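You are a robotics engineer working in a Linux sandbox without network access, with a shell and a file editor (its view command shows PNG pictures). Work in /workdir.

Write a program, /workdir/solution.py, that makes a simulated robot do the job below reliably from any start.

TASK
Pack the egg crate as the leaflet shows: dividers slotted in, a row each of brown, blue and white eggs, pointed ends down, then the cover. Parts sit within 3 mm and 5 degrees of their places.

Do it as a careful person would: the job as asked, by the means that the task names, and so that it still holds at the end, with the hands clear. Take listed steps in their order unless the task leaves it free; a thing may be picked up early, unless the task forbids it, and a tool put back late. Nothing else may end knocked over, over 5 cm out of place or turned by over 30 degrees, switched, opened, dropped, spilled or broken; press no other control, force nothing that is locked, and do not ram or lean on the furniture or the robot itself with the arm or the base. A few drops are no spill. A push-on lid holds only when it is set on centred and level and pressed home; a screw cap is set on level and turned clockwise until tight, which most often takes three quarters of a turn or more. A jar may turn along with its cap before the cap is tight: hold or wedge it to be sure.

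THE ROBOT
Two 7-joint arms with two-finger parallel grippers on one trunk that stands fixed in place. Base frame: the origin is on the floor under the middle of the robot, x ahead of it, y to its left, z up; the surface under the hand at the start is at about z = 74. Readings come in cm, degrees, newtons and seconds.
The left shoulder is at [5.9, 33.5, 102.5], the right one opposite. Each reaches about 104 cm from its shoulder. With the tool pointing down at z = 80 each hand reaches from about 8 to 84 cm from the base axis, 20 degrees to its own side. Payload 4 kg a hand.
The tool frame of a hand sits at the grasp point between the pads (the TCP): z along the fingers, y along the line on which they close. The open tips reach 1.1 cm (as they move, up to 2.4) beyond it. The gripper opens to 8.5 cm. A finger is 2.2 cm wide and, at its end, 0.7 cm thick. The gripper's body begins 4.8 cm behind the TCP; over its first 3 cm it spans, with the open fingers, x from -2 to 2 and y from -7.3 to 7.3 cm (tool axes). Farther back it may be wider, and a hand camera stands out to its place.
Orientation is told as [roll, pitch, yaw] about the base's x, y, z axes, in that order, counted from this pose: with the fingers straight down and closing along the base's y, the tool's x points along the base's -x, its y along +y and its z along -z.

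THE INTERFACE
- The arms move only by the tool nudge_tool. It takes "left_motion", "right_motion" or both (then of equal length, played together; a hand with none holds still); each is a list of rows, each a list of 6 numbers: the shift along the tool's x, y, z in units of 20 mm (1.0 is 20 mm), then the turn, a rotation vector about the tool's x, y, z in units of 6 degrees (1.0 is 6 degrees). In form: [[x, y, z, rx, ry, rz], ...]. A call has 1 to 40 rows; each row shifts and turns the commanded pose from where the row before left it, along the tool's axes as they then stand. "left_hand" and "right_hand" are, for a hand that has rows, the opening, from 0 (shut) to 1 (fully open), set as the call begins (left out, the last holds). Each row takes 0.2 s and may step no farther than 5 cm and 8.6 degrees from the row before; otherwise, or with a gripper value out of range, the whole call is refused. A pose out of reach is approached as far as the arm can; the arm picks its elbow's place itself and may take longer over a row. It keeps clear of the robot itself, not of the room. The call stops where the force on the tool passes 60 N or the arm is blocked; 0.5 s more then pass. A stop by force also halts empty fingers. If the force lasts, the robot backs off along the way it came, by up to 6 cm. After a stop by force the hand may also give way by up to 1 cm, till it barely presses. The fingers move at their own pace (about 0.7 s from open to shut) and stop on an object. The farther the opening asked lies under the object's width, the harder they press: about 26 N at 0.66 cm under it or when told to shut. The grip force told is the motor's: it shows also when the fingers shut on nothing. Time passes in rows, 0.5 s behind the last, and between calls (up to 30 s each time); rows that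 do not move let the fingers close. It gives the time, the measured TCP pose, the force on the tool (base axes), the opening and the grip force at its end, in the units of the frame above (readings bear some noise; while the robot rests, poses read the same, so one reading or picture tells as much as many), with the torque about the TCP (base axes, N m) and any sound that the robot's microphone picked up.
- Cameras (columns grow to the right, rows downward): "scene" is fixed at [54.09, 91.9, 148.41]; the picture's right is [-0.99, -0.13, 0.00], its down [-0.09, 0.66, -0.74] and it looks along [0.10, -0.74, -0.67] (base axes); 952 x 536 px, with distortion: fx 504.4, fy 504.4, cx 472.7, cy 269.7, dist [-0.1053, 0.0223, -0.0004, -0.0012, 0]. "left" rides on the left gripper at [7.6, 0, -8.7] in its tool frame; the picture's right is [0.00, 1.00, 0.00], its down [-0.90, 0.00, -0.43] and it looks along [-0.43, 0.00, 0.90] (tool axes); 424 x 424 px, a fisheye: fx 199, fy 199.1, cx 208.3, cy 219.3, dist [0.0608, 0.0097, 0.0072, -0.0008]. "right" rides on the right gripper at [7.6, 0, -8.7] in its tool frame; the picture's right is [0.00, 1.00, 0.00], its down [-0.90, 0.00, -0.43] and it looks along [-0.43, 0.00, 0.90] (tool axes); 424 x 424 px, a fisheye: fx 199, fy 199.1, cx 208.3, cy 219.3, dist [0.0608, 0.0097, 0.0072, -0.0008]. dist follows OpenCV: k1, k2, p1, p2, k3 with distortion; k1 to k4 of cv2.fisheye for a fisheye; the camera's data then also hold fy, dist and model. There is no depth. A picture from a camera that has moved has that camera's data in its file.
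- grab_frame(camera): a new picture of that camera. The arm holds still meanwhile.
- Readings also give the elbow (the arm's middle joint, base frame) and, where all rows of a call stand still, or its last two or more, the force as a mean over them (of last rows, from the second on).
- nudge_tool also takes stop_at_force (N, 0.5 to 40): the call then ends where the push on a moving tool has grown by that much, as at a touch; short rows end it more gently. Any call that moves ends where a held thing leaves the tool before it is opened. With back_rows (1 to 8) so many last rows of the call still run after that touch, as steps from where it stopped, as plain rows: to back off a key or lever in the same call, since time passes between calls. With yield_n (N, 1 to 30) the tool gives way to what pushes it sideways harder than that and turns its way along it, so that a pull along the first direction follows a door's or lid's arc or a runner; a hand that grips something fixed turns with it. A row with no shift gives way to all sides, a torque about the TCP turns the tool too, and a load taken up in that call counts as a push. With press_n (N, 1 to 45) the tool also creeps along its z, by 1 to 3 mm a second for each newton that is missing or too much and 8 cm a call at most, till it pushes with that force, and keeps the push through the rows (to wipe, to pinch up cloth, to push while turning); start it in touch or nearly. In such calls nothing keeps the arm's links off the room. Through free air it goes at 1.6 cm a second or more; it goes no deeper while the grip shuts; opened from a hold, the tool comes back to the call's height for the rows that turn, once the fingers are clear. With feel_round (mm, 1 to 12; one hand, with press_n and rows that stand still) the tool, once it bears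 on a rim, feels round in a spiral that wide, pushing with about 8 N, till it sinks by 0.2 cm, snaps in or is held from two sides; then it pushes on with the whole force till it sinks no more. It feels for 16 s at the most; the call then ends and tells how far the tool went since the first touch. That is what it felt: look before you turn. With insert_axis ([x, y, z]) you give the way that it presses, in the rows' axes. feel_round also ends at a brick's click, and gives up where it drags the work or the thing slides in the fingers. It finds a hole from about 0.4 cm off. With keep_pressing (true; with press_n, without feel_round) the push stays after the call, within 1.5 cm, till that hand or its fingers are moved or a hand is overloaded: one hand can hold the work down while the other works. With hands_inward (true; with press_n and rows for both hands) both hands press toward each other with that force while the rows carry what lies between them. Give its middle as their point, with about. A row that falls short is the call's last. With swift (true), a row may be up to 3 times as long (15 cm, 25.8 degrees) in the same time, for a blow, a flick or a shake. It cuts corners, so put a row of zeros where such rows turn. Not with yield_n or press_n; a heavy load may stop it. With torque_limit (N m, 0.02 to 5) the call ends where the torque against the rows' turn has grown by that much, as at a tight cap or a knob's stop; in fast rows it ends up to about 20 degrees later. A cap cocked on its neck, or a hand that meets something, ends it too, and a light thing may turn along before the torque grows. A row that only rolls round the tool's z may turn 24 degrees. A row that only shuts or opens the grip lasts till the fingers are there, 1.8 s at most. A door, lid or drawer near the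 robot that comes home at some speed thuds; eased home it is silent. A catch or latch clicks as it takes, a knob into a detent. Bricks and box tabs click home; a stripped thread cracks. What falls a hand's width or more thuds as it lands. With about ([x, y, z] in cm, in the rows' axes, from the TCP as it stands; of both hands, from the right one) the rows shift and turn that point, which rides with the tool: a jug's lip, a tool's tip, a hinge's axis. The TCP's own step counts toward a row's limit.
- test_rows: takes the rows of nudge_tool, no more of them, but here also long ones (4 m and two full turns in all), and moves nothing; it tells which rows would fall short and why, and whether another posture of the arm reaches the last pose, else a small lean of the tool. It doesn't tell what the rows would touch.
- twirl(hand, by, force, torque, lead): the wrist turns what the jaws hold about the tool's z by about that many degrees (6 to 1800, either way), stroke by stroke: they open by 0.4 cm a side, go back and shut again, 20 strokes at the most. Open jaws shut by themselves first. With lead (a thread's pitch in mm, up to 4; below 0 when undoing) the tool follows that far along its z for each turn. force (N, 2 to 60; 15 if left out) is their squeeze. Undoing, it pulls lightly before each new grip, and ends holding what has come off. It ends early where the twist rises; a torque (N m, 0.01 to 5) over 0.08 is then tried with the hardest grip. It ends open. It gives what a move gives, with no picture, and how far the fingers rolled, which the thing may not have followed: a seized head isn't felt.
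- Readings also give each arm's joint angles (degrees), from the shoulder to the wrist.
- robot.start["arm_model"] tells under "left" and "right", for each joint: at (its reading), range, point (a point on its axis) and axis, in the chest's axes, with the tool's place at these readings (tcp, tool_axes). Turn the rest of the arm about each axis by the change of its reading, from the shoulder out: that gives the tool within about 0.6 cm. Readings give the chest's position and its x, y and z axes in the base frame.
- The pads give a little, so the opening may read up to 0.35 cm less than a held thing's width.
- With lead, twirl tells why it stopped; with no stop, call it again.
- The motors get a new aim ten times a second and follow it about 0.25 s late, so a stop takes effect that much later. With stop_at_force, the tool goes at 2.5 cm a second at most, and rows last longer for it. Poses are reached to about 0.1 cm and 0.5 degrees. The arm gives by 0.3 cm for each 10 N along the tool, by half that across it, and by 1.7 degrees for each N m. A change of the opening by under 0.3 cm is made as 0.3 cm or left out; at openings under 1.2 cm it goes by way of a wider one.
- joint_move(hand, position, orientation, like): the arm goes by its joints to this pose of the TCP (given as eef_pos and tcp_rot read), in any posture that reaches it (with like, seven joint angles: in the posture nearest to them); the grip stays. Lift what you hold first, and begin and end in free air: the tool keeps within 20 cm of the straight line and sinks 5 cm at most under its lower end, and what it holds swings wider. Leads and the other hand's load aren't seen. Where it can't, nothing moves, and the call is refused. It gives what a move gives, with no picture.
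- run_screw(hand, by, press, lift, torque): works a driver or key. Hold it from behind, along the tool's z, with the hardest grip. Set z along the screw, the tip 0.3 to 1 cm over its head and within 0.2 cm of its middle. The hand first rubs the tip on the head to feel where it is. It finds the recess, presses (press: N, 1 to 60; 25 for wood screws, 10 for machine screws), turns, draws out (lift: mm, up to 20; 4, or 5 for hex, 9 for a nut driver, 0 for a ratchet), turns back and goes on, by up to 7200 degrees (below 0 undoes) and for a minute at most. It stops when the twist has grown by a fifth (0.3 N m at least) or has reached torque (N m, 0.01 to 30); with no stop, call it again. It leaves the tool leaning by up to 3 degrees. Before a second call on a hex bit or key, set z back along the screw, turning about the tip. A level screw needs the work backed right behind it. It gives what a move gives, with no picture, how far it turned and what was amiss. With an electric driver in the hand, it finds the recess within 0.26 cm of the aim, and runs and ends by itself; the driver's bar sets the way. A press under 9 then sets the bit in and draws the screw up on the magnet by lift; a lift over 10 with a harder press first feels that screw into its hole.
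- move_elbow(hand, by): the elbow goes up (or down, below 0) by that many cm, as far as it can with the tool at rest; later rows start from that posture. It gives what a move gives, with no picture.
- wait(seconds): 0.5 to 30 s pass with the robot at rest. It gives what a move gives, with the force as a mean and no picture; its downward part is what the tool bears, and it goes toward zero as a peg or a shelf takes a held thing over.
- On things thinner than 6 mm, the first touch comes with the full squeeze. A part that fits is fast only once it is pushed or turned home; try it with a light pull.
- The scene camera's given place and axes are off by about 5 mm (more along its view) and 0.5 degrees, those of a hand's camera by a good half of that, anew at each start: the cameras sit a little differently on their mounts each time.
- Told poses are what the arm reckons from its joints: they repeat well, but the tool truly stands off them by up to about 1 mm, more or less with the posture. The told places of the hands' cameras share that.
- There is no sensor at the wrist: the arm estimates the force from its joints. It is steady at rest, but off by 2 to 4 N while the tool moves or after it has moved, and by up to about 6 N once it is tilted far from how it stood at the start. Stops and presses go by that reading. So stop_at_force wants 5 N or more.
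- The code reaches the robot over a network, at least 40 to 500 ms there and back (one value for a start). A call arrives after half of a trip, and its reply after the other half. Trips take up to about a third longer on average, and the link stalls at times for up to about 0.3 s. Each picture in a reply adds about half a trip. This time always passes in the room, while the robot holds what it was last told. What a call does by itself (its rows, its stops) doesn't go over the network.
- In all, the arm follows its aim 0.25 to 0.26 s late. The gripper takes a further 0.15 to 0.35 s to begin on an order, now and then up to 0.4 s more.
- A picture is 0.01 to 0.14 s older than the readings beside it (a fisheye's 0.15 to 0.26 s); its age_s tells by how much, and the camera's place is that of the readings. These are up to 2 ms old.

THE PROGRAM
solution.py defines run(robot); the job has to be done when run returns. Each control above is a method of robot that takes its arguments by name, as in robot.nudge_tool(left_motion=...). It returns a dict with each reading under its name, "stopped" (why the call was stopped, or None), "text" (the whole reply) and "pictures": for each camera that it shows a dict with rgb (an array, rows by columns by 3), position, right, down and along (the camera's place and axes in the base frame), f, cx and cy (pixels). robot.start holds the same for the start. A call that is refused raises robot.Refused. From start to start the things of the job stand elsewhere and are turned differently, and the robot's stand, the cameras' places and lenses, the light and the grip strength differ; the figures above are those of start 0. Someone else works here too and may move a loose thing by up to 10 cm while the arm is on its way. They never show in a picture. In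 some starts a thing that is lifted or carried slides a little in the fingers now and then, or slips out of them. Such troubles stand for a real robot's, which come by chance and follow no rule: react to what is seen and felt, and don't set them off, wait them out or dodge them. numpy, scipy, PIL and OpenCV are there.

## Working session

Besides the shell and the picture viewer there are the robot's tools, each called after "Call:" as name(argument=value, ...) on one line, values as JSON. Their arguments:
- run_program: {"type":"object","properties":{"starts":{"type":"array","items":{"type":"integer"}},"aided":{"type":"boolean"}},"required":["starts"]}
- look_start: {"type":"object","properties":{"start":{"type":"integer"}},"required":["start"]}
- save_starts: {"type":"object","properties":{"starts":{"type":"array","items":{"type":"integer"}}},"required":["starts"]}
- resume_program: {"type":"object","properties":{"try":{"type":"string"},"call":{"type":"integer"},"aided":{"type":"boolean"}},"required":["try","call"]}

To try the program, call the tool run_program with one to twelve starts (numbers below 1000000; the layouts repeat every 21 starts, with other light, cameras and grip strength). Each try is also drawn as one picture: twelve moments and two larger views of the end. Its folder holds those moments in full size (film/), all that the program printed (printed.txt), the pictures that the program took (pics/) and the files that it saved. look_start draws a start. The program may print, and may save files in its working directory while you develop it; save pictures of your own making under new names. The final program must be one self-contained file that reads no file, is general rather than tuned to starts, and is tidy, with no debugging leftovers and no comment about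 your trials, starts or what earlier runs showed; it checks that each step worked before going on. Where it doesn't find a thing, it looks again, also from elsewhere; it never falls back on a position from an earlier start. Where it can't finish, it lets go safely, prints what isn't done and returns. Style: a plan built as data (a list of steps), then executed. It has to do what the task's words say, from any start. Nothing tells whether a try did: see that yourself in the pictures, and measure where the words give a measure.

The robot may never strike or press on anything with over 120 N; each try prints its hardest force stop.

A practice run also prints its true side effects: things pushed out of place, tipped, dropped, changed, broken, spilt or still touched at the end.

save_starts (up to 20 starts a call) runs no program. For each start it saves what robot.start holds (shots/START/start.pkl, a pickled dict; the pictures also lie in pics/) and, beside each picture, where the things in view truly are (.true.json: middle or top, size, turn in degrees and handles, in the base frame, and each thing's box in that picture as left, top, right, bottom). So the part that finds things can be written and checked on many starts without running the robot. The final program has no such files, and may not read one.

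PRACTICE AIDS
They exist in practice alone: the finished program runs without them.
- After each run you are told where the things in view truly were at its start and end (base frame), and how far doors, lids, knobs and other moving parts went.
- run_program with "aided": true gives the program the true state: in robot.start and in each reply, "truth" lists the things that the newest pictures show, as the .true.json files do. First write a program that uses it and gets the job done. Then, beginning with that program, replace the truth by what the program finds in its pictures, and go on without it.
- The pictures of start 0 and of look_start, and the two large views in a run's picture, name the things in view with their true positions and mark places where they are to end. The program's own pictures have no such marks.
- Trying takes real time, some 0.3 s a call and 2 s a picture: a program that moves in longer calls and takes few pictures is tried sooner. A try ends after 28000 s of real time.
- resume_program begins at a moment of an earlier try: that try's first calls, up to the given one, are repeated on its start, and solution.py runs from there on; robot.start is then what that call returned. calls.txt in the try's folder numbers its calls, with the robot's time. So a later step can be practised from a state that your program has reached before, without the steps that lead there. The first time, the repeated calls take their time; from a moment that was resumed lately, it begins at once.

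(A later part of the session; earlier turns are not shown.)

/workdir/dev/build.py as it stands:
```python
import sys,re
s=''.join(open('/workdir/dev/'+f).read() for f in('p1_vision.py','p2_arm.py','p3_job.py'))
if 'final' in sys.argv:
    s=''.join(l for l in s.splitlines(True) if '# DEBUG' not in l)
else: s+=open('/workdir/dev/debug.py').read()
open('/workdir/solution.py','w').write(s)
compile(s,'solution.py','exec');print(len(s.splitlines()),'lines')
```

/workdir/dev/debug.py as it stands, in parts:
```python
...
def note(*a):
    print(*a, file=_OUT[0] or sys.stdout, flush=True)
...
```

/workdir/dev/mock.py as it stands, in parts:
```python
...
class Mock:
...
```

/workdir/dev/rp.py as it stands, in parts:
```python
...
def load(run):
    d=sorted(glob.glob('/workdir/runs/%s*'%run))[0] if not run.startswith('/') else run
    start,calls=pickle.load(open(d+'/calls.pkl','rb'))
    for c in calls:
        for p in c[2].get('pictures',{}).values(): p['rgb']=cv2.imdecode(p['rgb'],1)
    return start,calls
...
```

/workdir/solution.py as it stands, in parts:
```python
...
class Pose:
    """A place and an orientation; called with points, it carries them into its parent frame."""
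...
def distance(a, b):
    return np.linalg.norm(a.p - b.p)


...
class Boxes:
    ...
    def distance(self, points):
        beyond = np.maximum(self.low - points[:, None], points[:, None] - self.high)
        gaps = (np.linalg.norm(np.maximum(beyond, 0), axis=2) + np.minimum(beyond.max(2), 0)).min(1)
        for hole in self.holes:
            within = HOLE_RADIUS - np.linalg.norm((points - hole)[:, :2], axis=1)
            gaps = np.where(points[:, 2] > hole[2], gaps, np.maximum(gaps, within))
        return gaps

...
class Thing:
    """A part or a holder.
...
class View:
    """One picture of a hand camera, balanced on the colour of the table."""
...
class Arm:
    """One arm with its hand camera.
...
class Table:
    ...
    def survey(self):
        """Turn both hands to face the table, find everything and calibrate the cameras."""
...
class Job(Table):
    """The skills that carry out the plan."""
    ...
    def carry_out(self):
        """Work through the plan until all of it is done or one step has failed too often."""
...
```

Call:
run_program(starts=[4200,4222,4245,4268,4290,4313,4335,4357,4381,4403,4426,4451])

```text
start 4200: the program ran to its end; ended at 697 s after 377 calls; force stops 0; side effects: none; picture: runs/030_start4200/film.png
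truly, at the start (base frame, cm): egg crate middle [70.8, 15.0, 75.7], turned -101.0 degrees; long divider middle [48.8, 28.7, 75.7], turned -67.0 degrees; long divider middle [51.9, 30.0, 75.7], turned -67.0 degrees; short divider middle [49.4, -10.1, 75.7], turned -91.0 degrees; short divider middle [52.8, -10.1, 75.7], turned -91.0 degrees; short divider middle [56.2, -10.2, 75.7], turned -91.0 degrees; white egg middle [70.5, -29.6, 77.4], turned -98.0 degrees; white egg middle [66.8, -9.7, 77.4], turned -98.0 degrees; white egg middle [77.7, -24.1, 77.4], turned -98.0 degrees; white egg middle [72.3, -16.9, 77.4], turned -98.0 degrees; blue egg middle [65.1, -22.4, 77.4], turned -98.0 degrees; blue egg middle [76.9, -30.4, 77.4], turned -98.0 degrees; blue egg middle [73.1, -10.5, 77.4], turned -98.0 degrees; blue egg middle [78.6, -17.7, 77.4], turned -98.0 degrees; brown egg middle [71.4, -23.2, 77.4], turned -98.0 degrees; brown egg middle [65.9, -16.0, 77.4], turned -98.0 degrees
truly, at the end (base frame, cm): egg crate middle [70.9, 14.9, 75.7], turned -101.0 degrees; long divider middle [73.6, 14.4, 76.5], turned -101.0 degrees; short divider middle [72.0, 20.4, 76.5], turned -11.0 degrees; short divider middle [70.9, 14.9, 76.5], turned -12.0 degrees; short divider middle [69.8, 9.4, 76.5], turned -11.0 degrees; white egg middle [63.7, 7.8, 77.4], turned -68.0 degrees; white egg middle [67.1, 24.3, 77.4], turned -113.0 degrees; white egg middle [64.8, 13.3, 77.4], turned -68.0 degrees; white egg middle [66.0, 18.8, 77.4], turned -113.0 degrees; blue egg middle [70.3, 12.2, 77.4], turned -68.0 degrees; blue egg middle [69.2, 6.7, 77.4], turned -90.0 degrees; blue egg middle [72.6, 23.2, 77.4], turned -113.0 degrees; blue egg middle [71.4, 17.7, 77.4],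 turned -102.0 degrees; brown egg middle [75.8, 11.1, 77.4], turned -102.0 degrees; brown egg middle [76.9, 16.5, 77.4], turned -99.0 degrees; brown egg middle [78.0, 22.0, 77.4], turned -113.0 degrees
The crate is packed.

start 4222: the program ran to its end; ended at 810 s after 387 calls; force stops 0; side effects: none; picture: runs/030_start4222/film.png
truly, at the start (base frame, cm): egg crate middle [72.5, 17.6, 75.7], turned -93.0 degrees; long divider middle [50.4, 41.5, 75.7], turned -74.0 degrees; long divider middle [53.7, 42.4, 75.7], turned -74.0 degrees; short divider middle [47.8, 1.2, 75.7], turned -101.0 degrees; short divider middle [51.2, 0.6, 75.7], turned -101.0 degrees; short divider middle [54.5, -0.1, 75.7], turned -101.0 degrees; white egg middle [70.3, -23.7, 77.4], turned -88.0 degrees; white egg middle [63.2, -4.7, 77.4], turned -88.0 degrees; white egg middle [76.4, -17.1, 77.4], turned -88.0 degrees; white egg middle [69.8, -10.9, 77.4], turned -88.0 degrees; blue egg middle [63.6, -17.5, 77.4], turned -88.0 degrees; blue egg middle [76.7, -23.5, 77.4], turned -88.0 degrees; blue egg middle [69.6, -4.5, 77.4], turned -88.0 degrees; blue egg middle [76.2, -10.7, 77.4], turned -88.0 degrees; brown egg middle [70.0, -17.3, 77.4], turned -88.0 degrees; brown egg middle [63.4, -11.1, 77.4], turned -88.0 degrees
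truly, at the end (base frame, cm): egg crate middle [72.6, 17.7, 75.7], turned -93.0 degrees; long divider middle [69.8, 17.8, 76.5], turned -93.0 degrees; long divider middle [75.4, 17.5, 76.5], turned -93.0 degrees; short divider middle [73.0, 23.2, 76.5], turned -3.0 degrees; short divider middle [72.6, 17.7, 76.5], turned -3.0 degrees; short divider middle [72.3, 12.1, 76.5], turned -3.0 degrees; white egg middle [66.5, 9.6, 77.4], turned -60.0 degrees; white egg middle [67.5, 26.4, 77.4], turned -105.0 degrees; white egg middle [66.8, 15.2, 77.4], turned -60.0 degrees; white egg middle [67.2, 20.8, 77.4], turned -60.0 degrees; blue egg middle [72.4, 14.9, 77.4], turned -94.0 degrees; blue egg middle [72.1, 9.3, 77.4], turned -82.0 degrees; blue egg middle [73.1, 26.1, 77.4], turned -37.0 degrees; blue egg middle [72.8, 20.5, 77.4], turned -105.0 degrees; brown egg middle [78.0, 14.5, 77.4], turned -96.0 degrees; brown egg middle [78.4, 20.1, 77.4], turned -94.0 degrees
blue egg 1: it is not in the hand
The crate is packed.

start 4245: the program ran to its end; ended at 951 s after 436 calls; force stops 0; side effects: none; picture: runs/030_start4245/film.png
truly, at the start (base frame, cm): egg crate middle [72.8, 13.6, 75.7], turned -82.0 degrees; long divider middle [49.7, 30.5, 75.7], turned -107.0 degrees; long divider middle [52.9, 29.5, 75.7], turned -107.0 degrees; short divider middle [47.5, -4.9, 75.7], turned -79.0 degrees; short divider middle [50.9, -4.3, 75.7], turned -79.0 degrees; short divider middle [54.2, -3.6, 75.7], turned -79.0 degrees; white egg middle [71.1, -28.1, 77.4], turned -88.0 degrees; white egg middle [63.9, -9.2, 77.4], turned -88.0 degrees; white egg middle [77.3, -21.4, 77.4], turned -88.0 degrees; white egg middle [70.6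, -15.3, 77.4], turned -88.0 degrees; blue egg middle [64.5, -21.9, 77.4], turned -88.0 degrees; blue egg middle [77.5, -27.8, 77.4], turned -88.0 degrees; blue egg middle [70.3, -8.9, 77.4], turned -88.0 degrees; blue egg middle [77.0, -15.0, 77.4], turned -88.0 degrees; brown egg middle [70.9, -21.7, 77.4], turned -88.0 degrees; brown egg middle [64.2, -15.5, 77.4], turned -88.0 degrees
truly, at the end (base frame, cm): egg crate middle [72.9, 13.7, 75.7], turned -82.0 degrees; long divider middle [75.7, 14.1, 76.5], turned 98.0 degrees; long divider middle [70.2, 13.3, 76.5], turned 98.0 degrees; short divider middle [73.7, 8.1, 76.5], turned 8.0 degrees; short divider middle [72.9, 13.7, 76.5], turned 8.0 degrees; short divider middle [72.2, 19.3, 76.5], turned 8.0 degrees; white egg middle [68.5, 4.6, 77.4], turned -37.0 degrees; white egg middle [66.3, 21.3, 77.4], turned -88.0 degrees; white egg middle [67.8, 10.2, 77.4], turned -36.0 degrees; white egg middle [67.0, 15.7, 77.4], turned -82.0 degrees; blue egg middle [73.3, 10.9, 77.4], turned -83.0 degrees; blue egg middle [74.1, 5.4, 77.4], turned -71.0 degrees; blue egg middle [71.8, 22.0, 77.4], turned -94.0 degrees; blue egg middle [72.6, 16.5, 77.4], turned -87.0 degrees; brown egg middle [78.9, 11.7, 77.4], turned -49.0 degrees; brown egg middle [78.1, 17.2, 77.4], turned -85.0 degrees
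brown egg 1: it does not sit well
brown egg 3: it does not sit well
The crate is packed.

start 4268: the program ran to its end; ended at 659 s after 365 calls; force stops 0; side effects: none; picture: runs/030_start4268/film.png
truly, at the start (base frame, cm): egg crate middle [70.5, 15.6, 75.7], turned -82.0 degrees; long divider middle [48.3, 40.1, 75.7], turned -72.0 degrees; long divider middle [51.6, 41.2, 75.7], turned -72.0 degrees; short divider middle [46.5, -7.5, 75.7], turned -97.0 degrees; short divider middle [49.9, -7.9, 75.7], turned -97.0 degrees; short divider middle [53.3, -8.3, 75.7], turned -97.0 degrees; white egg middle [69.3, -26.3, 77.4], turned -94.0 degrees; white egg middle [64.0, -6.7, 77.4], turned -94.0 degrees; white egg middle [76.0, -20.3, 77.4], turned -94.0 degrees; white egg middle [70.0, -13.5, 77.4], turned -94.0 degrees; blue egg middle [63.3, -19.5, 77.4], turned -94.0 degrees; blue egg middle [75.6, -26.7, 77.4], turned -94.0 degrees; blue egg middle [70.4, -7.1, 77.4], turned -94.0 degrees; blue egg middle [76.4, -13.9, 77.4], turned -94.0 degrees; brown egg middle [69.6, -19.9, 77.4], turned -94.0 degrees; brown egg middle [63.7, -13.1, 77.4], turned -94.0 degrees
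truly, at the end (base frame, cm): egg crate middle [70.7, 15.7, 75.7], turned -82.0 degrees; long divider middle [68.0, 15.3, 76.5], turned -82.0 degrees; long divider middle [73.5, 16.1, 76.5], turned -82.0 degrees; short divider middle [70.0, 21.2, 76.5], turned 8.0 degrees; short divider middle [70.8, 15.7, 76.5], turned 8.0 degrees; short divider middle [71.5, 10.1, 76.5], turned 8.0 degrees; white egg middle [66.3, 6.6, 77.4], turned -49.0 degrees; white egg middle [64.1, 23.3, 77.4], turned -93.0 degrees; white egg middle [65.6, 12.2, 77.4], turned -49.0 degrees; white egg middle [64.8, 17.7, 77.4], turned -93.0 degrees; blue egg middle [71.1, 12.9, 77.4], turned -81.0 degrees; blue egg middle [71.9, 7.4, 77.4], turned -71.0 degrees; blue egg middle [69.6, 24.0, 77.4], turned -93.0 degrees; blue egg middle [70.4, 18.5, 77.4], turned -81.0 degrees; brown egg middle [76.7, 13.7, 77.4], turned -71.0 degrees; brown egg middle [75.9, 19.2, 77.4], turned -75.0 degrees
The crate is packed.

start 4290: the program ran to its end; ended at 738 s after 410 calls; force stops 0; side effects: none; picture: runs/030_start4290/film.png
truly, at the start (base frame, cm): egg crate middle [69.4, 17.2, 75.7], turned -95.0 degrees; long divider middle [50.4, 33.0, 75.7], turned -85.0 degrees; long divider middle [53.8, 33.3, 75.7], turned -85.0 degrees; short divider middle [46.8, -10.4, 75.7], turned -79.0 degrees; short divider middle [50.1, -9.8, 75.7], turned -79.0 degrees; short divider middle [53.5, -9.1, 75.7], turned -79.0 degrees; white egg middle [67.8, -22.4, 77.4], turned -91.0 degrees; white egg middle [61.7, -3.2, 77.4], turned -91.0 degrees; white egg middle [74.3, -16.1, 77.4], turned -91.0 degrees; white egg middle [68.0, -9.6, 77.4], turned -91.0 degrees; blue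 egg middle [61.5, -16.0, 77.4], turned -91.0 degrees; blue egg middle [74.2, -22.5, 77.4], turned -91.0 degrees; blue egg middle [68.1, -3.3, 77.4], turned -91.0 degrees; blue egg middle [74.4, -9.7, 77.4], turned -91.0 degrees; brown egg middle [67.9, -16.0, 77.4], turned -91.0 degrees; brown egg middle [61.6, -9.6, 77.4], turned -91.0 degrees
truly, at the end (base frame, cm): egg crate middle [69.1, 17.1, 75.7], turned -95.0 degrees; long divider middle [66.4, 17.3, 76.5], turned -95.0 degrees; long divider middle [72.0, 16.8, 76.5], turned -95.0 degrees; short divider middle [68.7, 11.5, 76.5], turned -5.0 degrees; short divider middle [69.2, 17.1, 76.5], turned -4.0 degrees; short divider middle [69.6, 22.6, 76.5], turned -5.0 degrees; white egg middle [62.9, 9.2, 77.4], turned -61.0 degrees; white egg middle [64.2, 25.9, 77.4], turned -106.0 degrees; white egg middle [63.3, 14.7, 77.4], turned -61.0 degrees; white egg middle [63.8, 20.3, 77.4], turned -106.0 degrees; blue egg middle [68.9, 14.3, 77.4], turned -83.0 degrees; blue egg middle [68.5, 8.7, 77.4], turned -83.0 degrees; blue egg middle [69.8, 25.5, 77.4], turned -106.0 degrees; blue egg middle [69.4, 19.9, 77.4], turned -96.0 degrees; brown egg middle [74.5, 13.8, 77.4], turned -83.0 degrees; brown egg middle [74.9, 19.4, 77.4], turned -87.0 degrees
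brown egg 4: it is not in the hand
The crate is packed.

start 4313: the program ran to its end; ended at 743 s after 373 calls; force stops 0; side effects: none; picture: runs/030_start4313/film.png
truly, at the start (base frame, cm): egg crate middle [70.9, 12.6, 75.7], turned -83.0 degrees; long divider middle [47.8, 37.0, 75.7], turned -94.0 degrees; long divider middle [51.2, 36.7, 75.7], turned -94.0 degrees; short divider middle [47.7, 0.4, 75.7], turned -99.0 degrees; short divider middle [51.0, -0.2, 75.7], turned -99.0 degrees; short divider middle [54.4, -0.7, 75.7], turned -99.0 degrees; white egg middle [69.8, -28.8, 77.4], turned -90.0 degrees; white egg middle [63.3, -9.6, 77.4], turned -90.0 degrees; white egg middle [76.2, -22.3, 77.4], turned -90.0 degrees; white egg middle [69.7, -16.0, 77.4], turned -90.0 degrees; blue egg middle [63.4, -22.4, 77.4], turned -90.0 degrees; blue egg middle [76.2, -28.7, 77.4], turned -90.0 degrees; blue egg middle [69.7, -9.6, 77.4], turned -90.0 degrees; blue egg middle [76.1, -15.9, 77.4], turned -90.0 degrees; brown egg middle [69.8, -22.4, 77.4], turned -90.0 degrees; brown egg middle [63.3, -16.0, 77.4], turned -90.0 degrees
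truly, at the end (base frame, cm): egg crate middle [71.0, 12.6, 75.7], turned -83.0 degrees; long divider middle [73.8, 12.9, 76.5], turned 97.0 degrees; long divider middle [68.2, 12.3, 76.5], turned 97.0 degrees; short divider middle [70.4, 18.2, 76.5], turned 7.0 degrees; short divider middle [71.0, 12.6, 76.5], turned 7.0 degrees; short divider middle [71.6, 7.1, 76.5], turned 7.0 degrees; white egg middle [66.4, 3.6, 77.4], turned -38.0 degrees; white egg middle [64.5, 20.3, 77.4], turned -84.0 degrees; white egg middle [65.8, 9.2, 77.4], turned -50.0 degrees; white egg middle [65.1, 14.7, 77.4], turned -50.0 degrees; blue egg middle [71.3, 9.8, 77.4], turned -76.0 degrees; blue egg middle [72.0, 4.3, 77.4], turned -70.0 degrees; blue egg middle [70.0, 21.0, 77.4], turned -84.0 degrees; blue egg middle [70.7, 15.4, 77.4], turned -72.0 degrees; brown egg middle [76.9, 10.5, 77.4], turned -81.0 degrees; brown egg middle [76.3, 16.0, 77.4], turned -95.0 degrees
The crate is packed.

start 4335: the program ran to its end; ended at 437 s after 223 calls; force stops 0; side effects: none; picture: runs/030_start4335/film.png
truly, at the start (base frame, cm): egg crate middle [68.3, 14.3, 75.7], turned -89.0 degrees; long divider middle [45.4, 29.9, 75.7], turned -89.0 degrees; long divider middle [48.8, 30.0, 75.7], turned -89.0 degrees; short divider middle [45.2, -9.3, 75.7], turned -90.0 degrees; short divider middle [48.6, -9.3, 75.7], turned -90.0 degrees; short divider middle [52.0, -9.3, 75.7], turned -90.0 degrees; white egg middle [70.3, -25.3, 77.4], turned -84.0 degrees; white egg middle [62.0, -6.9, 77.4], turned -84.0 degrees; white egg middle [76.0, -18.3, 77.4], turned -84.0 degrees; white egg middle [69.0, -12.6, 77.4], turned -84.0 degrees; blue egg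 middle [63.3, -19.6, 77.4], turned -84.0 degrees; blue egg middle [76.7, -24.7, 77.4], turned -84.0 degrees; blue egg middle [68.4, -6.2, 77.4], turned -84.0 degrees; blue egg middle [75.4, -12.0, 77.4], turned -84.0 degrees; brown egg middle [69.6, -19.0, 77.4], turned -84.0 degrees; brown egg middle [62.6, -13.2, 77.4], turned -84.0 degrees
truly, at the end (base frame, cm): egg crate middle [68.4, 14.3, 75.7], turned -88.0 degrees; long divider middle [65.6, 14.3, 76.5], turned -88.0 degrees; long divider middle [71.2, 14.5, 76.5], turned -88.0 degrees; short divider middle [45.3, -9.3, 75.7], turned -90.0 degrees; short divider middle [48.7, -9.4, 75.7], turned -90.0 degrees; short divider middle [52.1, -9.3, 75.7], turned -90.0 degrees; white egg middle [70.3, -25.3, 77.4], turned -84.0 degrees; white egg middle [62.0, -6.9, 77.4], turned -84.0 degrees; white egg middle [76.0, -18.3, 77.4], turned -84.0 degrees; white egg middle [69.0, -12.6, 77.4], turned -84.0 degrees; blue egg middle [63.3, -19.6, 77.4], turned -84.0 degrees; blue egg middle [76.7, -24.7, 77.4], turned -84.0 degrees; blue egg middle [68.4, -6.2, 77.4], turned -84.0 degrees; blue egg middle [75.4, -12.0, 77.4], turned -84.0 degrees; brown egg middle [69.6, -19.0, 77.4], turned -84.0 degrees; brown egg middle [62.6, -13.2, 77.4], turned -84.0 degrees
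middle short divider: it is not in the hand
middle short divider: it is not as expected
middle short divider: it is not as expected
middle short divider: it is not as expected
middle short divider: it is not as expected
middle short divider: it is not as expected
middle short divider: it is not as expected
middle short divider: it is not as expected
middle short divider: it is not as expected
middle short divider: it is not as expected
Stopped: gave up on the middle short divider
Not done: middle short divider, right short divider, left short divider, brown egg 2, brown egg 1, brown egg 3, brown egg 4, blue egg 3, blue egg 4, blue egg 2, blue egg 1, white egg 2, white egg 1, white egg 3, white egg 4, cover

start 4357: the program ran to its end; ended at 977 s after 446 calls; force stops 0; side effects: none; picture: runs/030_start4357/film.png
truly, at the start (base frame, cm): egg crate middle [73.4, 17.1, 75.7], turned -86.0 degrees; long divider middle [49.9, 42.9, 75.7], turned -81.0 degrees; long divider middle [53.3, 43.4, 75.7], turned -81.0 degrees; short divider middle [47.1, 0.8, 75.7], turned -90.0 degrees; short divider middle [50.5, 0.8, 75.7], turned -90.0 degrees; short divider middle [53.9, 0.8, 75.7], turned -90.0 degrees; white egg middle [68.7, -28.0, 77.4], turned -96.0 degrees; white egg middle [64.4, -8.2, 77.4], turned -96.0 degrees; white egg middle [75.7, -22.4, 77.4], turned -96.0 degrees; white egg middle [70.1, -15.3, 77.4], turned -96.0 degrees; blue egg middle [63.0, -21.0, 77.4], turned -96.0 degrees; blue egg middle [75.0, -28.7, 77.4], turned -96.0 degrees; blue egg middle [70.8, -8.9, 77.4], turned -96.0 degrees; blue egg middle [76.5, -16.0, 77.4], turned -96.0 degrees; brown egg middle [69.4, -21.7, 77.4], turned -96.0 degrees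; brown egg middle [63.7, -14.6, 77.4], turned -96.0 degrees
truly, at the end (base frame, cm): egg crate middle [73.5, 17.2, 75.7], turned -85.0 degrees; long divider middle [70.7, 17.0, 76.5], turned -85.0 degrees; long divider middle [76.3, 17.5, 76.5], turned 95.0 degrees; short divider middle [74.0, 11.7, 76.5], turned 5.0 degrees; short divider middle [73.5, 17.2, 76.5], turned 5.0 degrees; short divider middle [73.1, 22.8, 76.5], turned 5.0 degrees; white egg middle [68.6, 8.4, 77.4], turned -51.0 degrees; white egg middle [67.2, 25.1, 77.4], turned -96.0 degrees; white egg middle [68.1, 14.0, 77.4], turned -51.0 degrees; white egg middle [67.7, 19.6, 77.4], turned -96.0 degrees; blue egg middle [73.7, 14.4, 77.4], turned -96.0 degrees; blue egg middle [74.2, 8.9, 77.4], turned -71.0 degrees; blue egg middle [72.8, 25.6, 77.4], turned -96.0 degrees; blue egg middle [73.3, 20.0, 77.4], turned -96.0 degrees; brown egg middle [79.3, 14.9, 77.4], turned -85.0 degrees; brown egg middle [78.8, 20.5, 77.4], turned -96.0 degrees
near long divider: it is not in the hand
near long divider: it is not as expected
near long divider: it is not as expected
near long divider: it is not as expected
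near long divider: it is not as expected
cover: it has been moved
The crate is packed.

start 4381: the program ran to its end; ended at 803 s after 405 calls; force stops 0; side effects: none; picture: runs/030_start4381/film.png
truly, at the start (base frame, cm): egg crate middle [68.8, 16.4, 75.7], turned -81.0 degrees; long divider middle [47.3, 40.4, 75.7], turned -99.0 degrees; long divider middle [50.6, 39.8, 75.7], turned -99.0 degrees; short divider middle [48.9, -9.9, 75.7], turned -85.0 degrees; short divider middle [52.3, -9.6, 75.7], turned -85.0 degrees; short divider middle [55.7, -9.3, 75.7], turned -85.0 degrees; white egg middle [69.8, -27.4, 77.4], turned -94.0 degrees; white egg middle [64.7, -7.8, 77.4], turned -94.0 degrees; white egg middle [76.6, -21.4, 77.4], turned -94.0 degrees; white egg middle [70.7, -14.6, 77.4], turned -94.0 degrees; blue egg middle [63.9, -20.6, 77.4], turned -94.0 degrees; blue egg middle [76.2, -27.8, 77.4], turned -94.0 degrees; blue egg middle [71.1, -8.2, 77.4], turned -94.0 degrees; blue egg middle [77.1, -15.0, 77.4], turned -94.0 degrees; brown egg middle [70.3, -21.0, 77.4], turned -94.0 degrees; brown egg middle [64.3, -14.2, 77.4], turned -94.0 degrees
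truly, at the end (base frame, cm): egg crate middle [68.7, 16.3, 75.7], turned -80.0 degrees; long divider middle [71.4, 16.7, 76.5], turned 100.0 degrees; long divider middle [65.9, 15.8, 76.5], turned 100.0 degrees; short divider middle [69.6, 10.7, 76.5], turned 10.0 degrees; short divider middle [68.7, 16.3, 76.5], turned 10.0 degrees; short divider middle [67.8, 21.7, 76.5], turned 10.0 degrees; white egg middle [64.6, 7.0, 77.4], turned -47.0 degrees; white egg middle [61.8, 23.6, 77.4], turned -92.0 degrees; white egg middle [63.6, 12.6, 77.4], turned -47.0 degrees; white egg middle [62.7, 18.1, 77.4], turned -47.0 degrees; blue egg middle [69.1, 13.5, 77.4], turned -80.0 degrees; blue egg middle [70.1, 8.0, 77.4], turned -69.0 degrees; blue egg middle [67.3, 24.5, 77.4], turned -80.0 degrees; blue egg middle [68.2, 19.0, 77.4], turned -80.0 degrees; brown egg middle [74.7, 14.4, 77.4], turned -79.0 degrees; brown egg middle [73.7, 19.9, 77.4], turned -79.0 degrees
right short divider: it has shifted in the fingers
cover: it has been moved
The crate is packed.

start 4403: the program ran to its end; ended at 689 s after 396 calls; force stops 0; side effects: none; picture: runs/030_start4403/film.png
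truly, at the start (base frame, cm): egg crate middle [68.4, 15.6, 75.7], turned -86.0 degrees; long divider middle [48.2, 36.8, 75.7], turned -70.0 degrees; long divider middle [51.4, 38.0, 75.7], turned -70.0 degrees; short divider middle [46.7, -12.6, 75.7], turned -80.0 degrees; short divider middle [50.1, -12.0, 75.7], turned -80.0 degrees; short divider middle [53.4, -11.4, 75.7], turned -80.0 degrees; white egg middle [69.0, -25.6, 77.4], turned -88.0 degrees; white egg middle [62.0, -6.6, 77.4], turned -88.0 degrees; white egg middle [75.2, -19.0, 77.4], turned -88.0 degrees; white egg middle [68.6, -12.8, 77.4], turned -88.0 degrees; blue egg middle [62.4, -19.4, 77.4], turned -88.0 degrees; blue egg middle [75.4, -25.4, 77.4], turned -88.0 degrees; blue egg middle [68.4, -6.4, 77.4], turned -88.0 degrees; blue egg middle [75.0, -12.6, 77.4], turned -88.0 degrees; brown egg middle [68.8, -19.2, 77.4], turned -88.0 degrees; brown egg middle [62.2, -13.0, 77.4], turned -88.0 degrees
truly, at the end (base frame, cm): egg crate middle [68.8, 15.9, 75.7], turned -86.0 degrees; long divider middle [66.0, 15.6, 76.5], turned -86.0 degrees; long divider middle [71.6, 16.1, 76.5], turned -86.0 degrees; short divider middle [69.2, 10.3, 76.5], turned 4.0 degrees; short divider middle [68.8, 15.9, 76.5], turned 4.0 degrees; short divider middle [68.4, 21.5, 76.5], turned 5.0 degrees; white egg middle [63.8, 7.1, 77.4], turned -36.0 degrees; white egg middle [62.5, 23.8, 77.4], turned -97.0 degrees; white egg middle [63.4, 12.7, 77.4], turned -52.0 degrees; white egg middle [63.0, 18.2, 77.4], turned -52.0 degrees; blue egg middle [69.0, 13.1, 77.4], turned -83.0 degrees; blue egg middle [69.4, 7.5, 77.4], turned -74.0 degrees; blue egg middle [68.1, 24.3, 77.4], turned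 -87.0 degrees; blue egg middle [68.5, 18.7, 77.4], turned -86.0 degrees; brown egg middle [74.6, 13.5, 77.4], turned -87.0 degrees; brown egg middle [74.1, 19.1, 77.4], turned -76.0 degrees
near long divider: it is not in the hand
The crate is packed.

start 4426: the program ran to its end; ended at 798 s after 436 calls; force stops 0; side effects: none; picture: runs/030_start4426/film.png
truly, at the start (base frame, cm): egg crate middle [69.5, 16.4, 75.7], turned -88.0 degrees; long divider middle [45.4, 33.2, 75.7], turned -90.0 degrees; long divider middle [48.8, 33.2, 75.7], turned -90.0 degrees; short divider middle [46.1, -2.2, 75.7], turned -96.0 degrees; short divider middle [49.5, -2.6, 75.7], turned -96.0 degrees; short divider middle [52.9, -2.9, 75.7], turned -96.0 degrees; white egg middle [68.5, -26.4, 77.4], turned -105.0 degrees; white egg middle [67.1, -6.2, 77.4], turned -105.0 degrees; white egg middle [76.3, -21.8, 77.4], turned -105.0 degrees; white egg middle [71.7, -14.0, 77.4], turned -105.0 degrees; blue egg middle [63.9, -18.6, 77.4], turned -105.0 degrees; blue egg middle [74.7, -28.0, 77.4], turned -105.0 degrees; blue egg middle [73.3, -7.8, 77.4], turned -105.0 degrees; blue egg middle [77.9, -15.6, 77.4], turned -105.0 degrees; brown egg middle [70.1, -20.2, 77.4], turned -105.0 degrees; brown egg middle [65.5, -12.4, 77.4], turned -105.0 degrees
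truly, at the end (base frame, cm): egg crate middle [69.6, 16.7, 75.7], turned -87.0 degrees; long divider middle [66.8, 16.6, 76.5], turned -87.0 degrees; long divider middle [72.4, 16.8, 76.5], turned -87.0 degrees; short divider middle [69.4, 22.3, 76.5], turned 3.0 degrees; short divider middle [69.6, 16.6, 76.5], turned 3.0 degrees; short divider middle [69.9, 11.1, 76.5], turned 3.0 degrees; white egg middle [64.4, 8.0, 77.4], turned -54.0 degrees; white egg middle [63.7, 24.8, 77.4], turned -121.0 degrees; white egg middle [64.1, 13.6, 77.4], turned -73.0 degrees; white egg middle [63.9, 19.2, 77.4], turned -121.0 degrees; blue egg middle [69.7, 13.9, 77.4], turned -99.0 degrees; blue egg middle [70.0, 8.3, 77.4], turned -74.0 degrees; blue egg middle [69.2, 25.1, 77.4], turned -99.0 degrees; blue egg middle [69.5, 19.5, 77.4], turned -88.0 degrees; brown egg middle [75.3, 14.1, 77.4], turned -76.0 degrees; brown egg middle [75.1, 19.7, 77.4], turned -76.0 degrees
brown egg 3: it does not sit well
brown egg 4: it does not sit well
The crate is packed.

start 4451: the program ran to its end; ended at 765 s after 414 calls; force stops 0; side effects: none; picture: runs/030_start4451/film.png
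truly, at the start (base frame, cm): egg crate middle [72.3, 15.7, 75.7], turned -101.0 degrees; long divider middle [49.0, 41.7, 75.7], turned -87.0 degrees; long divider middle [52.4, 41.9, 75.7], turned -87.0 degrees; short divider middle [46.6, -7.3, 75.7], turned -93.0 degrees; short divider middle [50.0, -7.5, 75.7], turned -93.0 degrees; short divider middle [53.4, -7.7, 75.7], turned -93.0 degrees; white egg middle [69.3, -29.5, 77.4], turned -103.0 degrees; white egg middle [67.3, -9.4, 77.4], turned -103.0 degrees; white egg middle [76.9, -24.7, 77.4], turned -103.0 degrees; white egg middle [72.1, -17.1, 77.4], turned -103.0 degrees; blue egg middle [64.4, -21.9, 77.4], turned -103.0 degrees; blue egg middle [75.5, -31.0, 77.4], turned -103.0 degrees; blue egg middle [73.5, -10.8, 77.4], turned -103.0 degrees; blue egg middle [78.3, -18.5, 77.4], turned -103.0 degrees; brown egg middle [70.7, -23.3, 77.4], turned -103.0 degrees; brown egg middle [65.9, -15.6, 77.4], turned -103.0 degrees
truly, at the end (base frame, cm): egg crate middle [72.5, 15.5, 75.7], turned -101.0 degrees; long divider middle [69.7, 16.1, 76.5], turned -101.0 degrees; long divider middle [75.2, 15.0, 76.5], turned 79.0 degrees; short divider middle [73.6, 21.0, 76.5], turned -11.0 degrees; short divider middle [72.5, 15.5, 76.5], turned -11.0 degrees; short divider middle [71.4, 10.0, 76.5], turned -11.0 degrees; white egg middle [65.3, 8.4, 77.4], turned -68.0 degrees; white egg middle [68.6, 24.9, 77.4], turned -135.0 degrees; white egg middle [66.4, 13.9, 77.4], turned -68.0 degrees; white egg middle [67.5, 19.4, 77.4], turned -88.0 degrees; blue egg middle [71.9, 12.8, 77.4], turned -90.0 degrees; blue egg middle [70.8, 7.3, 77.4], turned -87.0 degrees; blue egg middle [74.1, 23.8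, 77.4], turned -113.0 degrees; blue egg middle [73.0, 18.3, 77.4], turned -103.0 degrees; brown egg middle [77.4, 11.7, 77.4], turned -90.0 degrees; brown egg middle [78.5, 17.2, 77.4], turned -104.0 degrees
brown egg 3: it does not sit well
The crate is packed.
```

```bash
cd /workdir; ls runs/030_start4335; sed -n '76,100p' runs/030_start4335/calls.txt | cut -c1-140; ls runs/030_start4335/pics/*.png | sed 's/.*\///' | sed -n '22,40p' | tr '\n' ' '
```

```text
calls.txt
film
film.png
pics
printed.txt
solution.py
76 143.6 s nudge_tool
77 144.9 s nudge_tool
78 146.2 s nudge_tool
79 150.1 s nudge_tool
80 153.4 s nudge_tool
81 153.6 s grab_frame
82 155.7 s nudge_tool
83 155.9 s grab_frame
84 157.9 s nudge_tool
85 158.1 s grab_frame
86 160.2 s nudge_tool
87 160.4 s grab_frame
88 164.9 s nudge_tool
89 165.1 s grab_frame
90 167.2 s nudge_tool
91 167.4 s grab_frame
92 169.6 s nudge_tool
93 169.8 s grab_frame
94 172.1 s nudge_tool
95 172.3 s grab_frame
96 177.0 s nudge_tool
97 177.2 s grab_frame
98 179.3 s nudge_tool
99 179.5 s grab_frame
100 181.5 s nudge_tool
078_left.png 080_left.png 088_left.png 090_left.png 103_right.png 105_right.png 107_right.png 109_right.png 112_right.png 114_right.png 116_right.png 118_right.png 121_right.png 123_right.png 125_right.png 127_right.png 131_left.png 136_right.png 138_right.png 
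```

Call:
run_program(starts=[])

```text
refused: 1 to 12 whole numbers below 1000000
```

```bash
cd /workdir; python3 - <<'E'
import cv2,numpy as np
d='runs/030_start4335/pics/'
ims=[cv2.imread(d+f+'.png') for f in['090_left','103_right','121_right','123_right','131_left','136_right']]
cv2.imwrite('/tmp/m.png',np.vstack([np.hstack(ims[:3]),np.hstack(ims[3:])]))
E
cat runs/030_start4335/pics/131_left.json | head -c 900; python3 dev/build.py
```

```text
{"position": [48.74, -14.04, 94.85], "right": [-0.9999, -0.0115, -0.0041], "down": [-0.0121, 0.9836, 0.1802], "along": [0.002, 0.1802, -0.9837], "f": 199.0, "cx": 208.3, "cy": 219.3, "fy": 199.1, "dist": [0.0608, 0.0097, 0.0072, -0.0008], "model": "fisheye", "age_s": 0.184}1922 lines
```

View /tmp/m.png

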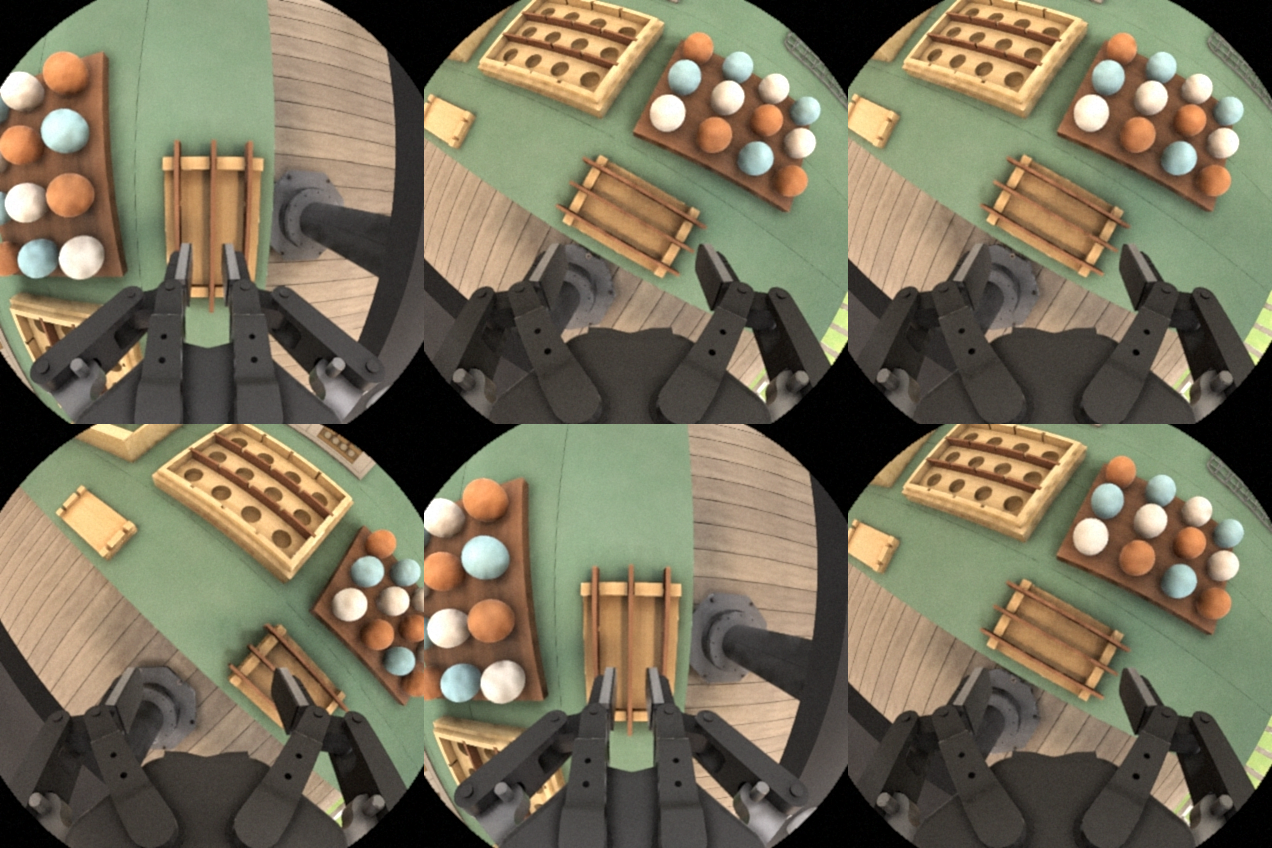

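Call:
run_program(starts=[4335])

```text
start 4335: the program ran to its end; ended at 839 s after 443 calls; force stops 0; side effects: none; picture: runs/031_start4335/film.png
truly, at the start (base frame, cm): egg crate middle [68.3, 14.3, 75.7], turned -89.0 degrees; long divider middle [45.4, 29.9, 75.7], turned -89.0 degrees; long divider middle [48.8, 30.0, 75.7], turned -89.0 degrees; short divider middle [45.2, -9.3, 75.7], turned -90.0 degrees; short divider middle [48.6, -9.3, 75.7], turned -90.0 degrees; short divider middle [52.0, -9.3, 75.7], turned -90.0 degrees; white egg middle [70.3, -25.3, 77.4], turned -84.0 degrees; white egg middle [62.0, -6.9, 77.4], turned -84.0 degrees; white egg middle [76.0, -18.3, 77.4], turned -84.0 degrees; white egg middle [69.0, -12.6, 77.4], turned -84.0 degrees; blue egg middle [63.3, -19.6, 77.4], turned -84.0 degrees; blue egg middle [76.7, -24.7, 77.4], turned -84.0 degrees; blue egg middle [68.4, -6.2, 77.4], turned -84.0 degrees; blue egg middle [75.4, -12.0, 77.4], turned -84.0 degrees; brown egg middle [69.6, -19.0, 77.4], turned -84.0 degrees; brown egg middle [62.6, -13.2, 77.4], turned -84.0 degrees
truly, at the end (base frame, cm): egg crate middle [68.5, 14.3, 75.7], turned -88.0 degrees; long divider middle [65.8, 14.2, 76.5], turned -88.0 degrees; long divider middle [71.3, 14.4, 76.5], turned -88.0 degrees; short divider middle [68.7, 8.7, 76.5], turned 2.0 degrees; short divider middle [68.5, 14.2, 76.5], turned 2.0 degrees; short divider middle [68.4, 19.9, 76.5], turned 2.0 degrees; white egg middle [63.2, 5.7, 77.4], turned -42.0 degrees; white egg middle [62.7, 22.5, 77.4], turned -77.0 degrees; white egg middle [63.0, 11.3, 77.4], turned -43.0 degrees; white egg middle [62.8, 16.9, 77.4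], turned -54.0 degrees; blue egg middle [68.6, 11.5, 77.4], turned -87.0 degrees; blue egg middle [68.8, 5.9, 77.4], turned -77.0 degrees; blue egg middle [68.3, 22.7, 77.4], turned -89.0 degrees; blue egg middle [68.4, 17.1, 77.4], turned -91.0 degrees; brown egg middle [74.2, 11.7, 77.4], turned -77.0 degrees; brown egg middle [74.0, 17.3, 77.4], turned -89.0 degrees
```

```bash
cd /workdir; n=$(grep -n "not in the hand" runs/031_start4335/notes.txt | head -1 | cut -d: -f1); sed -n "$((n-9)),$((n+75))p" runs/031_start4335/notes.txt | grep -v "picture\|agree" | cut -c1-175
```

```text
   option 5.83 left turn 0 grip 0.0 <-0.60 -0.00 1.73 y0.0 t165.0> (2.0, True) <45.45 30.54 77.48 y-88.8 t165.0>
   overhang in rack -0.02
   on edge 6.4
   measure long <45.44 29.92 75.75 y-88.7 t0.0> True
   hold 0.4 33.6 [-0.3 -0.7 -1. ]
   !! call 59 t=111.1 stopped: stopped in row 4 (left hand): the held thing left the tool; the commanded pose is now the measured one
   hold 0.0 29.5 [ 0.5 -0.6 -0.7]
PRINT near long divider: it is not in the hand
STEP near long divider
   recognise long <45.50 30.39 76.08 y-89.0 t4.4> score 0.44 <45.53 29.95 76.00 y-88.9 t1.7> [0.44 0.05 0.24 0.2  0.44]
STEP near long divider
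   option 4.13 left turn 0 grip 0.0 <-0.60 -0.00 1.73 y0.0 t165.0> (2.0, True) <45.52 30.60 77.71 y-88.9 t163.3>
   measure long <45.53 29.83 76.00 y-88.9 t1.7> True
   hold 0.4 33.1 [ 0.3  0.2 -0.1]
   !! call 75 t=139.1 stopped: stopped in row 5 (left hand): the held thing left the tool; the commanded pose is now the measured one
   hold 0.0 29.3 [-0.3 -1.2 -2.5]
PRINT near long divider: it is not in the hand
STEP near long divider
   recognise long <45.57 29.64 75.90 y-88.8 t5.5> score 0.41 <45.58 29.96 76.12 y-88.9 t2.2> [0.4  0.32 0.27 0.31 0.41]
STEP near long divider
   option 4.14 left turn 0 grip 0.0 <-0.60 -0.00 1.73 y0.0 t165.0> (2.0, True) <45.56 30.63 77.83 y-89.0 t162.9>
   measure long <45.62 29.93 76.12 y-88.9 t2.2> True
   hold 0.4 33.9 [0.9 0.3 0.8]
   hold 0.4 33.5 [ 0.3  0.6 -2.1]
   hold 0.4 34.1 [-0.3  1.7 -2.6]
   overhang -0.56
PRINT near long divider: it has shifted in the fingers
STEP near long divider
   hold 0.4 34.1 [-0.3  1.7 -2.6]
   rest 2.3 <0.00 -1.70 1.70 y0.0 t0.0>
   hold 0.4 33.3 [ 1.9 -0.5 -0.9]
   !! call 99 t=182.7 stopped: stopped in row 12 (left hand): the force on the tool changed by as much as was asked; the commanded pose now lies on the row's line, as far alon
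   back down [-0.01 -0.03  0.37] [-0.3  0.2  0.3]
   hold 0.4 33.3 [-0.3  0.2  0.3]
STEP near long divider
   recognise long <45.66 29.96 76.07 y-89.2 t3.9> score 0.43 <45.72 29.92 75.79 y-89.2 t0.6> [0.43 0.08 0.25 0.16 0.43]
STEP near long divider
   option 5.75 right turn 180 grip 0.7 <-0.98 -0.00 1.77 y0.0 t155.0> (2.0, True) <45.74 28.95 77.57 y90.8 t155.5>
   measure long <45.59 29.95 75.79 y90.8 t0.6> True
   hold 0.4 33.6 [ 0.4  0.7 -1.8]
   hold 0.4 33.3 [ 0.5  0.3 -1.8]
   hold 0.4 33.3 [ 0.  -0.3 -1.2]
   overhang 0.08
   in hand [ 0.09 -0.01 -0.01] [0.   0.06 0.05] [0.99]
   hold 0.4 33.5 [-0.5 -0.3 -1.1]
   entry [0.01 0.03 0.02] [ 0.15  0.1  -0.02]
   down [ 0.04  0.   -0.04] [ 0.5 -0.1  1.6]
   hold 0.4 33.2 [ 0.5 -0.1  1.6]
   sits long 0.96
STEP middle short divider
INSPECT
   sits long 0.98
```

```bash
cd /workdir; cat > dev/fr.py <<'E'
"""fr.py RUN slip_grasp_no: replay a final-build try from its pictures (dividers only)"""
import sys,glob,json,pickle,cv2,numpy as np
sys.path.insert(0,'/workdir');sys.path.insert(0,'/workdir/dev')
import solution as S
from mock import Mock
from solution import Pose
d='/workdir/runs/'+sys.argv[1];n=int(sys.argv[1].split('start')[1])%21
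files=[f for f in sorted(glob.glob(d+'/pics/*.png')) if '/000_' not in f]
def pic(f):
    p=json.load(open(f[:-3]+'json'));p['rgb']=cv2.imread(f)[:,:,::-1].copy();return p
m=Mock(n);cam={}
for h in('left','right'):
    p=pic(d+'/pics/000_%s.png'%h);cam[h]=m.cam[h]
class End(BaseException):pass
def look(a):
    if not files: raise End
    f=files.pop(0);assert a.side in f,(f,a.side);p=pic(f)
    R=S.Rotation.from_matrix(np.array([p['right'],p['down'],p['along']]).T@cam[a.side].T).as_matrix()
    tool=Pose(np.array(p['position'])-R@S.CAMERA_ON_TOOL,R);S.note('  [',f[-13:],'off %.2f]'%S.distance(tool,a.pose))
    a.pose=tool
    if a.held:a.held.pose=tool@a.held_pose
    return S.View(p,a.camera,tool,a.opening)
S.Arm.look=look
g=[0]
def jaws(h,o):
    if o==0: g[0]+=1;m.open[h]=0.0 if g[0]==int(sys.argv[2]) else 0.4;m.held[h]=[S.Thing('long',Pose()),Pose()]
    else: m.open[h]=o;m.held[h]=None
m.jaws=jaws
j=S.Job(m)
try: j.survey();j.carry_out()
except (End,AssertionError,S.Impasse) as e: print('end',e)
E
timeout 500 python3 dev/fr.py 030_start4335 3 > /tmp/fr.txt 2>&1; n=$(grep -n "not in the hand" /tmp/fr.txt | head -1 | cut -d: -f1); sed -n "$((n-7)),\$p" /tmp/fr.txt | grep -E "measure|recogn|end|Error|not in" | cut -c1-170 | head -24
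```

```text
   measure short <48.70 -9.40 75.74 y-89.7 t0.0> True
middle short divider: it is not in the hand
   recognise short <59.52 -12.19 75.12 y-85.8 t30.2> score 0.58 <60.36 -12.65 74.11 y-84.4 t90.0> [0.35 0.58 0.38 0.39 0.39]
   recognise short <46.86 -9.23 76.32 y-67.1 t19.5> score 0.55 <48.72 -9.43 75.70 y-89.4 t0.5> [-0.16 -0.02 -0.15 -0.08  0.55]
   recognise short <63.00 11.00 75.37 y-90.8 t63.2> score 0.35 <48.72 -9.42 75.66 y-89.2 t1.2> [-0.08 -0.07 -0.09 -0.04  0.35]
   measure short <48.79 -9.56 75.66 y-89.2 t1.2> False
   recognise short <48.72 -9.47 75.50 y-89.3 t15.7> score 0.38 <48.68 -9.39 75.82 y-89.4 t0.6> [0.38 0.13 0.27 0.1  0.38]
   measure short <48.77 -9.51 75.82 y-89.4 t0.6> False
   recognise short <63.06 11.32 75.06 y-91.6 t173.3> score 0.38 <48.70 -9.45 75.74 y-89.5 t0.5> [-0.07 -0.23  0.09 -0.03  0.38]
   measure short <48.77 -9.49 75.74 y-89.5 t0.5> False
   recognise short <61.37 10.75 77.58 y-79.7 t131.3> score 0.36 <48.71 -9.44 75.70 y-89.5 t0.5> [0.03 0.15 0.14 0.14 0.36]
   measure short <48.79 -9.52 75.70 y-89.5 t0.5> False
   recognise short <61.13 10.75 77.73 y-83.7 t132.4> score 0.35 <48.72 -9.40 75.67 y-89.6 t0.7> [0.13 0.18 0.24 0.2  0.35]
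   measure short <48.78 -9.48 75.67 y-89.6 t0.7> False
   recognise short <62.30 10.52 76.25 y-93.5 t168.2> score 0.39 <48.69 -9.46 75.76 y-89.3 t1.0> [-0.1   0.11  0.04  0.1   0.39]
   measure short <48.73 -9.52 75.76 y-89.3 t1.0> False
   recognise short <48.62 -8.78 75.96 y-90.0 t176.9> score 0.39 <48.71 -9.44 75.67 y-89.4 t0.7> [0.39 0.12 0.22 0.12 0.38]
   measure short <48.79 -9.50 75.67 y-89.4 t0.7> False
   recognise short <62.27 10.64 76.04 y-94.6 t174.8> score 0.40 <48.70 -9.41 75.66 y-89.6 t0.5> [ 0.02 -0.    0.01 -0.05  0.4 ]
   measure short <48.81 -9.50 75.66 y-89.6 t0.5> False
   recognise short <61.85 10.65 76.86 y-81.4 t138.5> score 0.38 <48.71 -9.45 75.67 y-89.3 t0.9> [-0.11  0.16  0.02  0.14  0.38]
   measure short <48.81 -9.53 75.67 y-89.3 t0.9> False
   recognise short <62.49 10.83 75.89 y-87.1 t49.4> score 0.36 <48.68 -9.39 75.87 y-89.6 t0.5> [-0.1  -0.06  0.05 -0.05  0.36]
end gave up on the middle short divider
```

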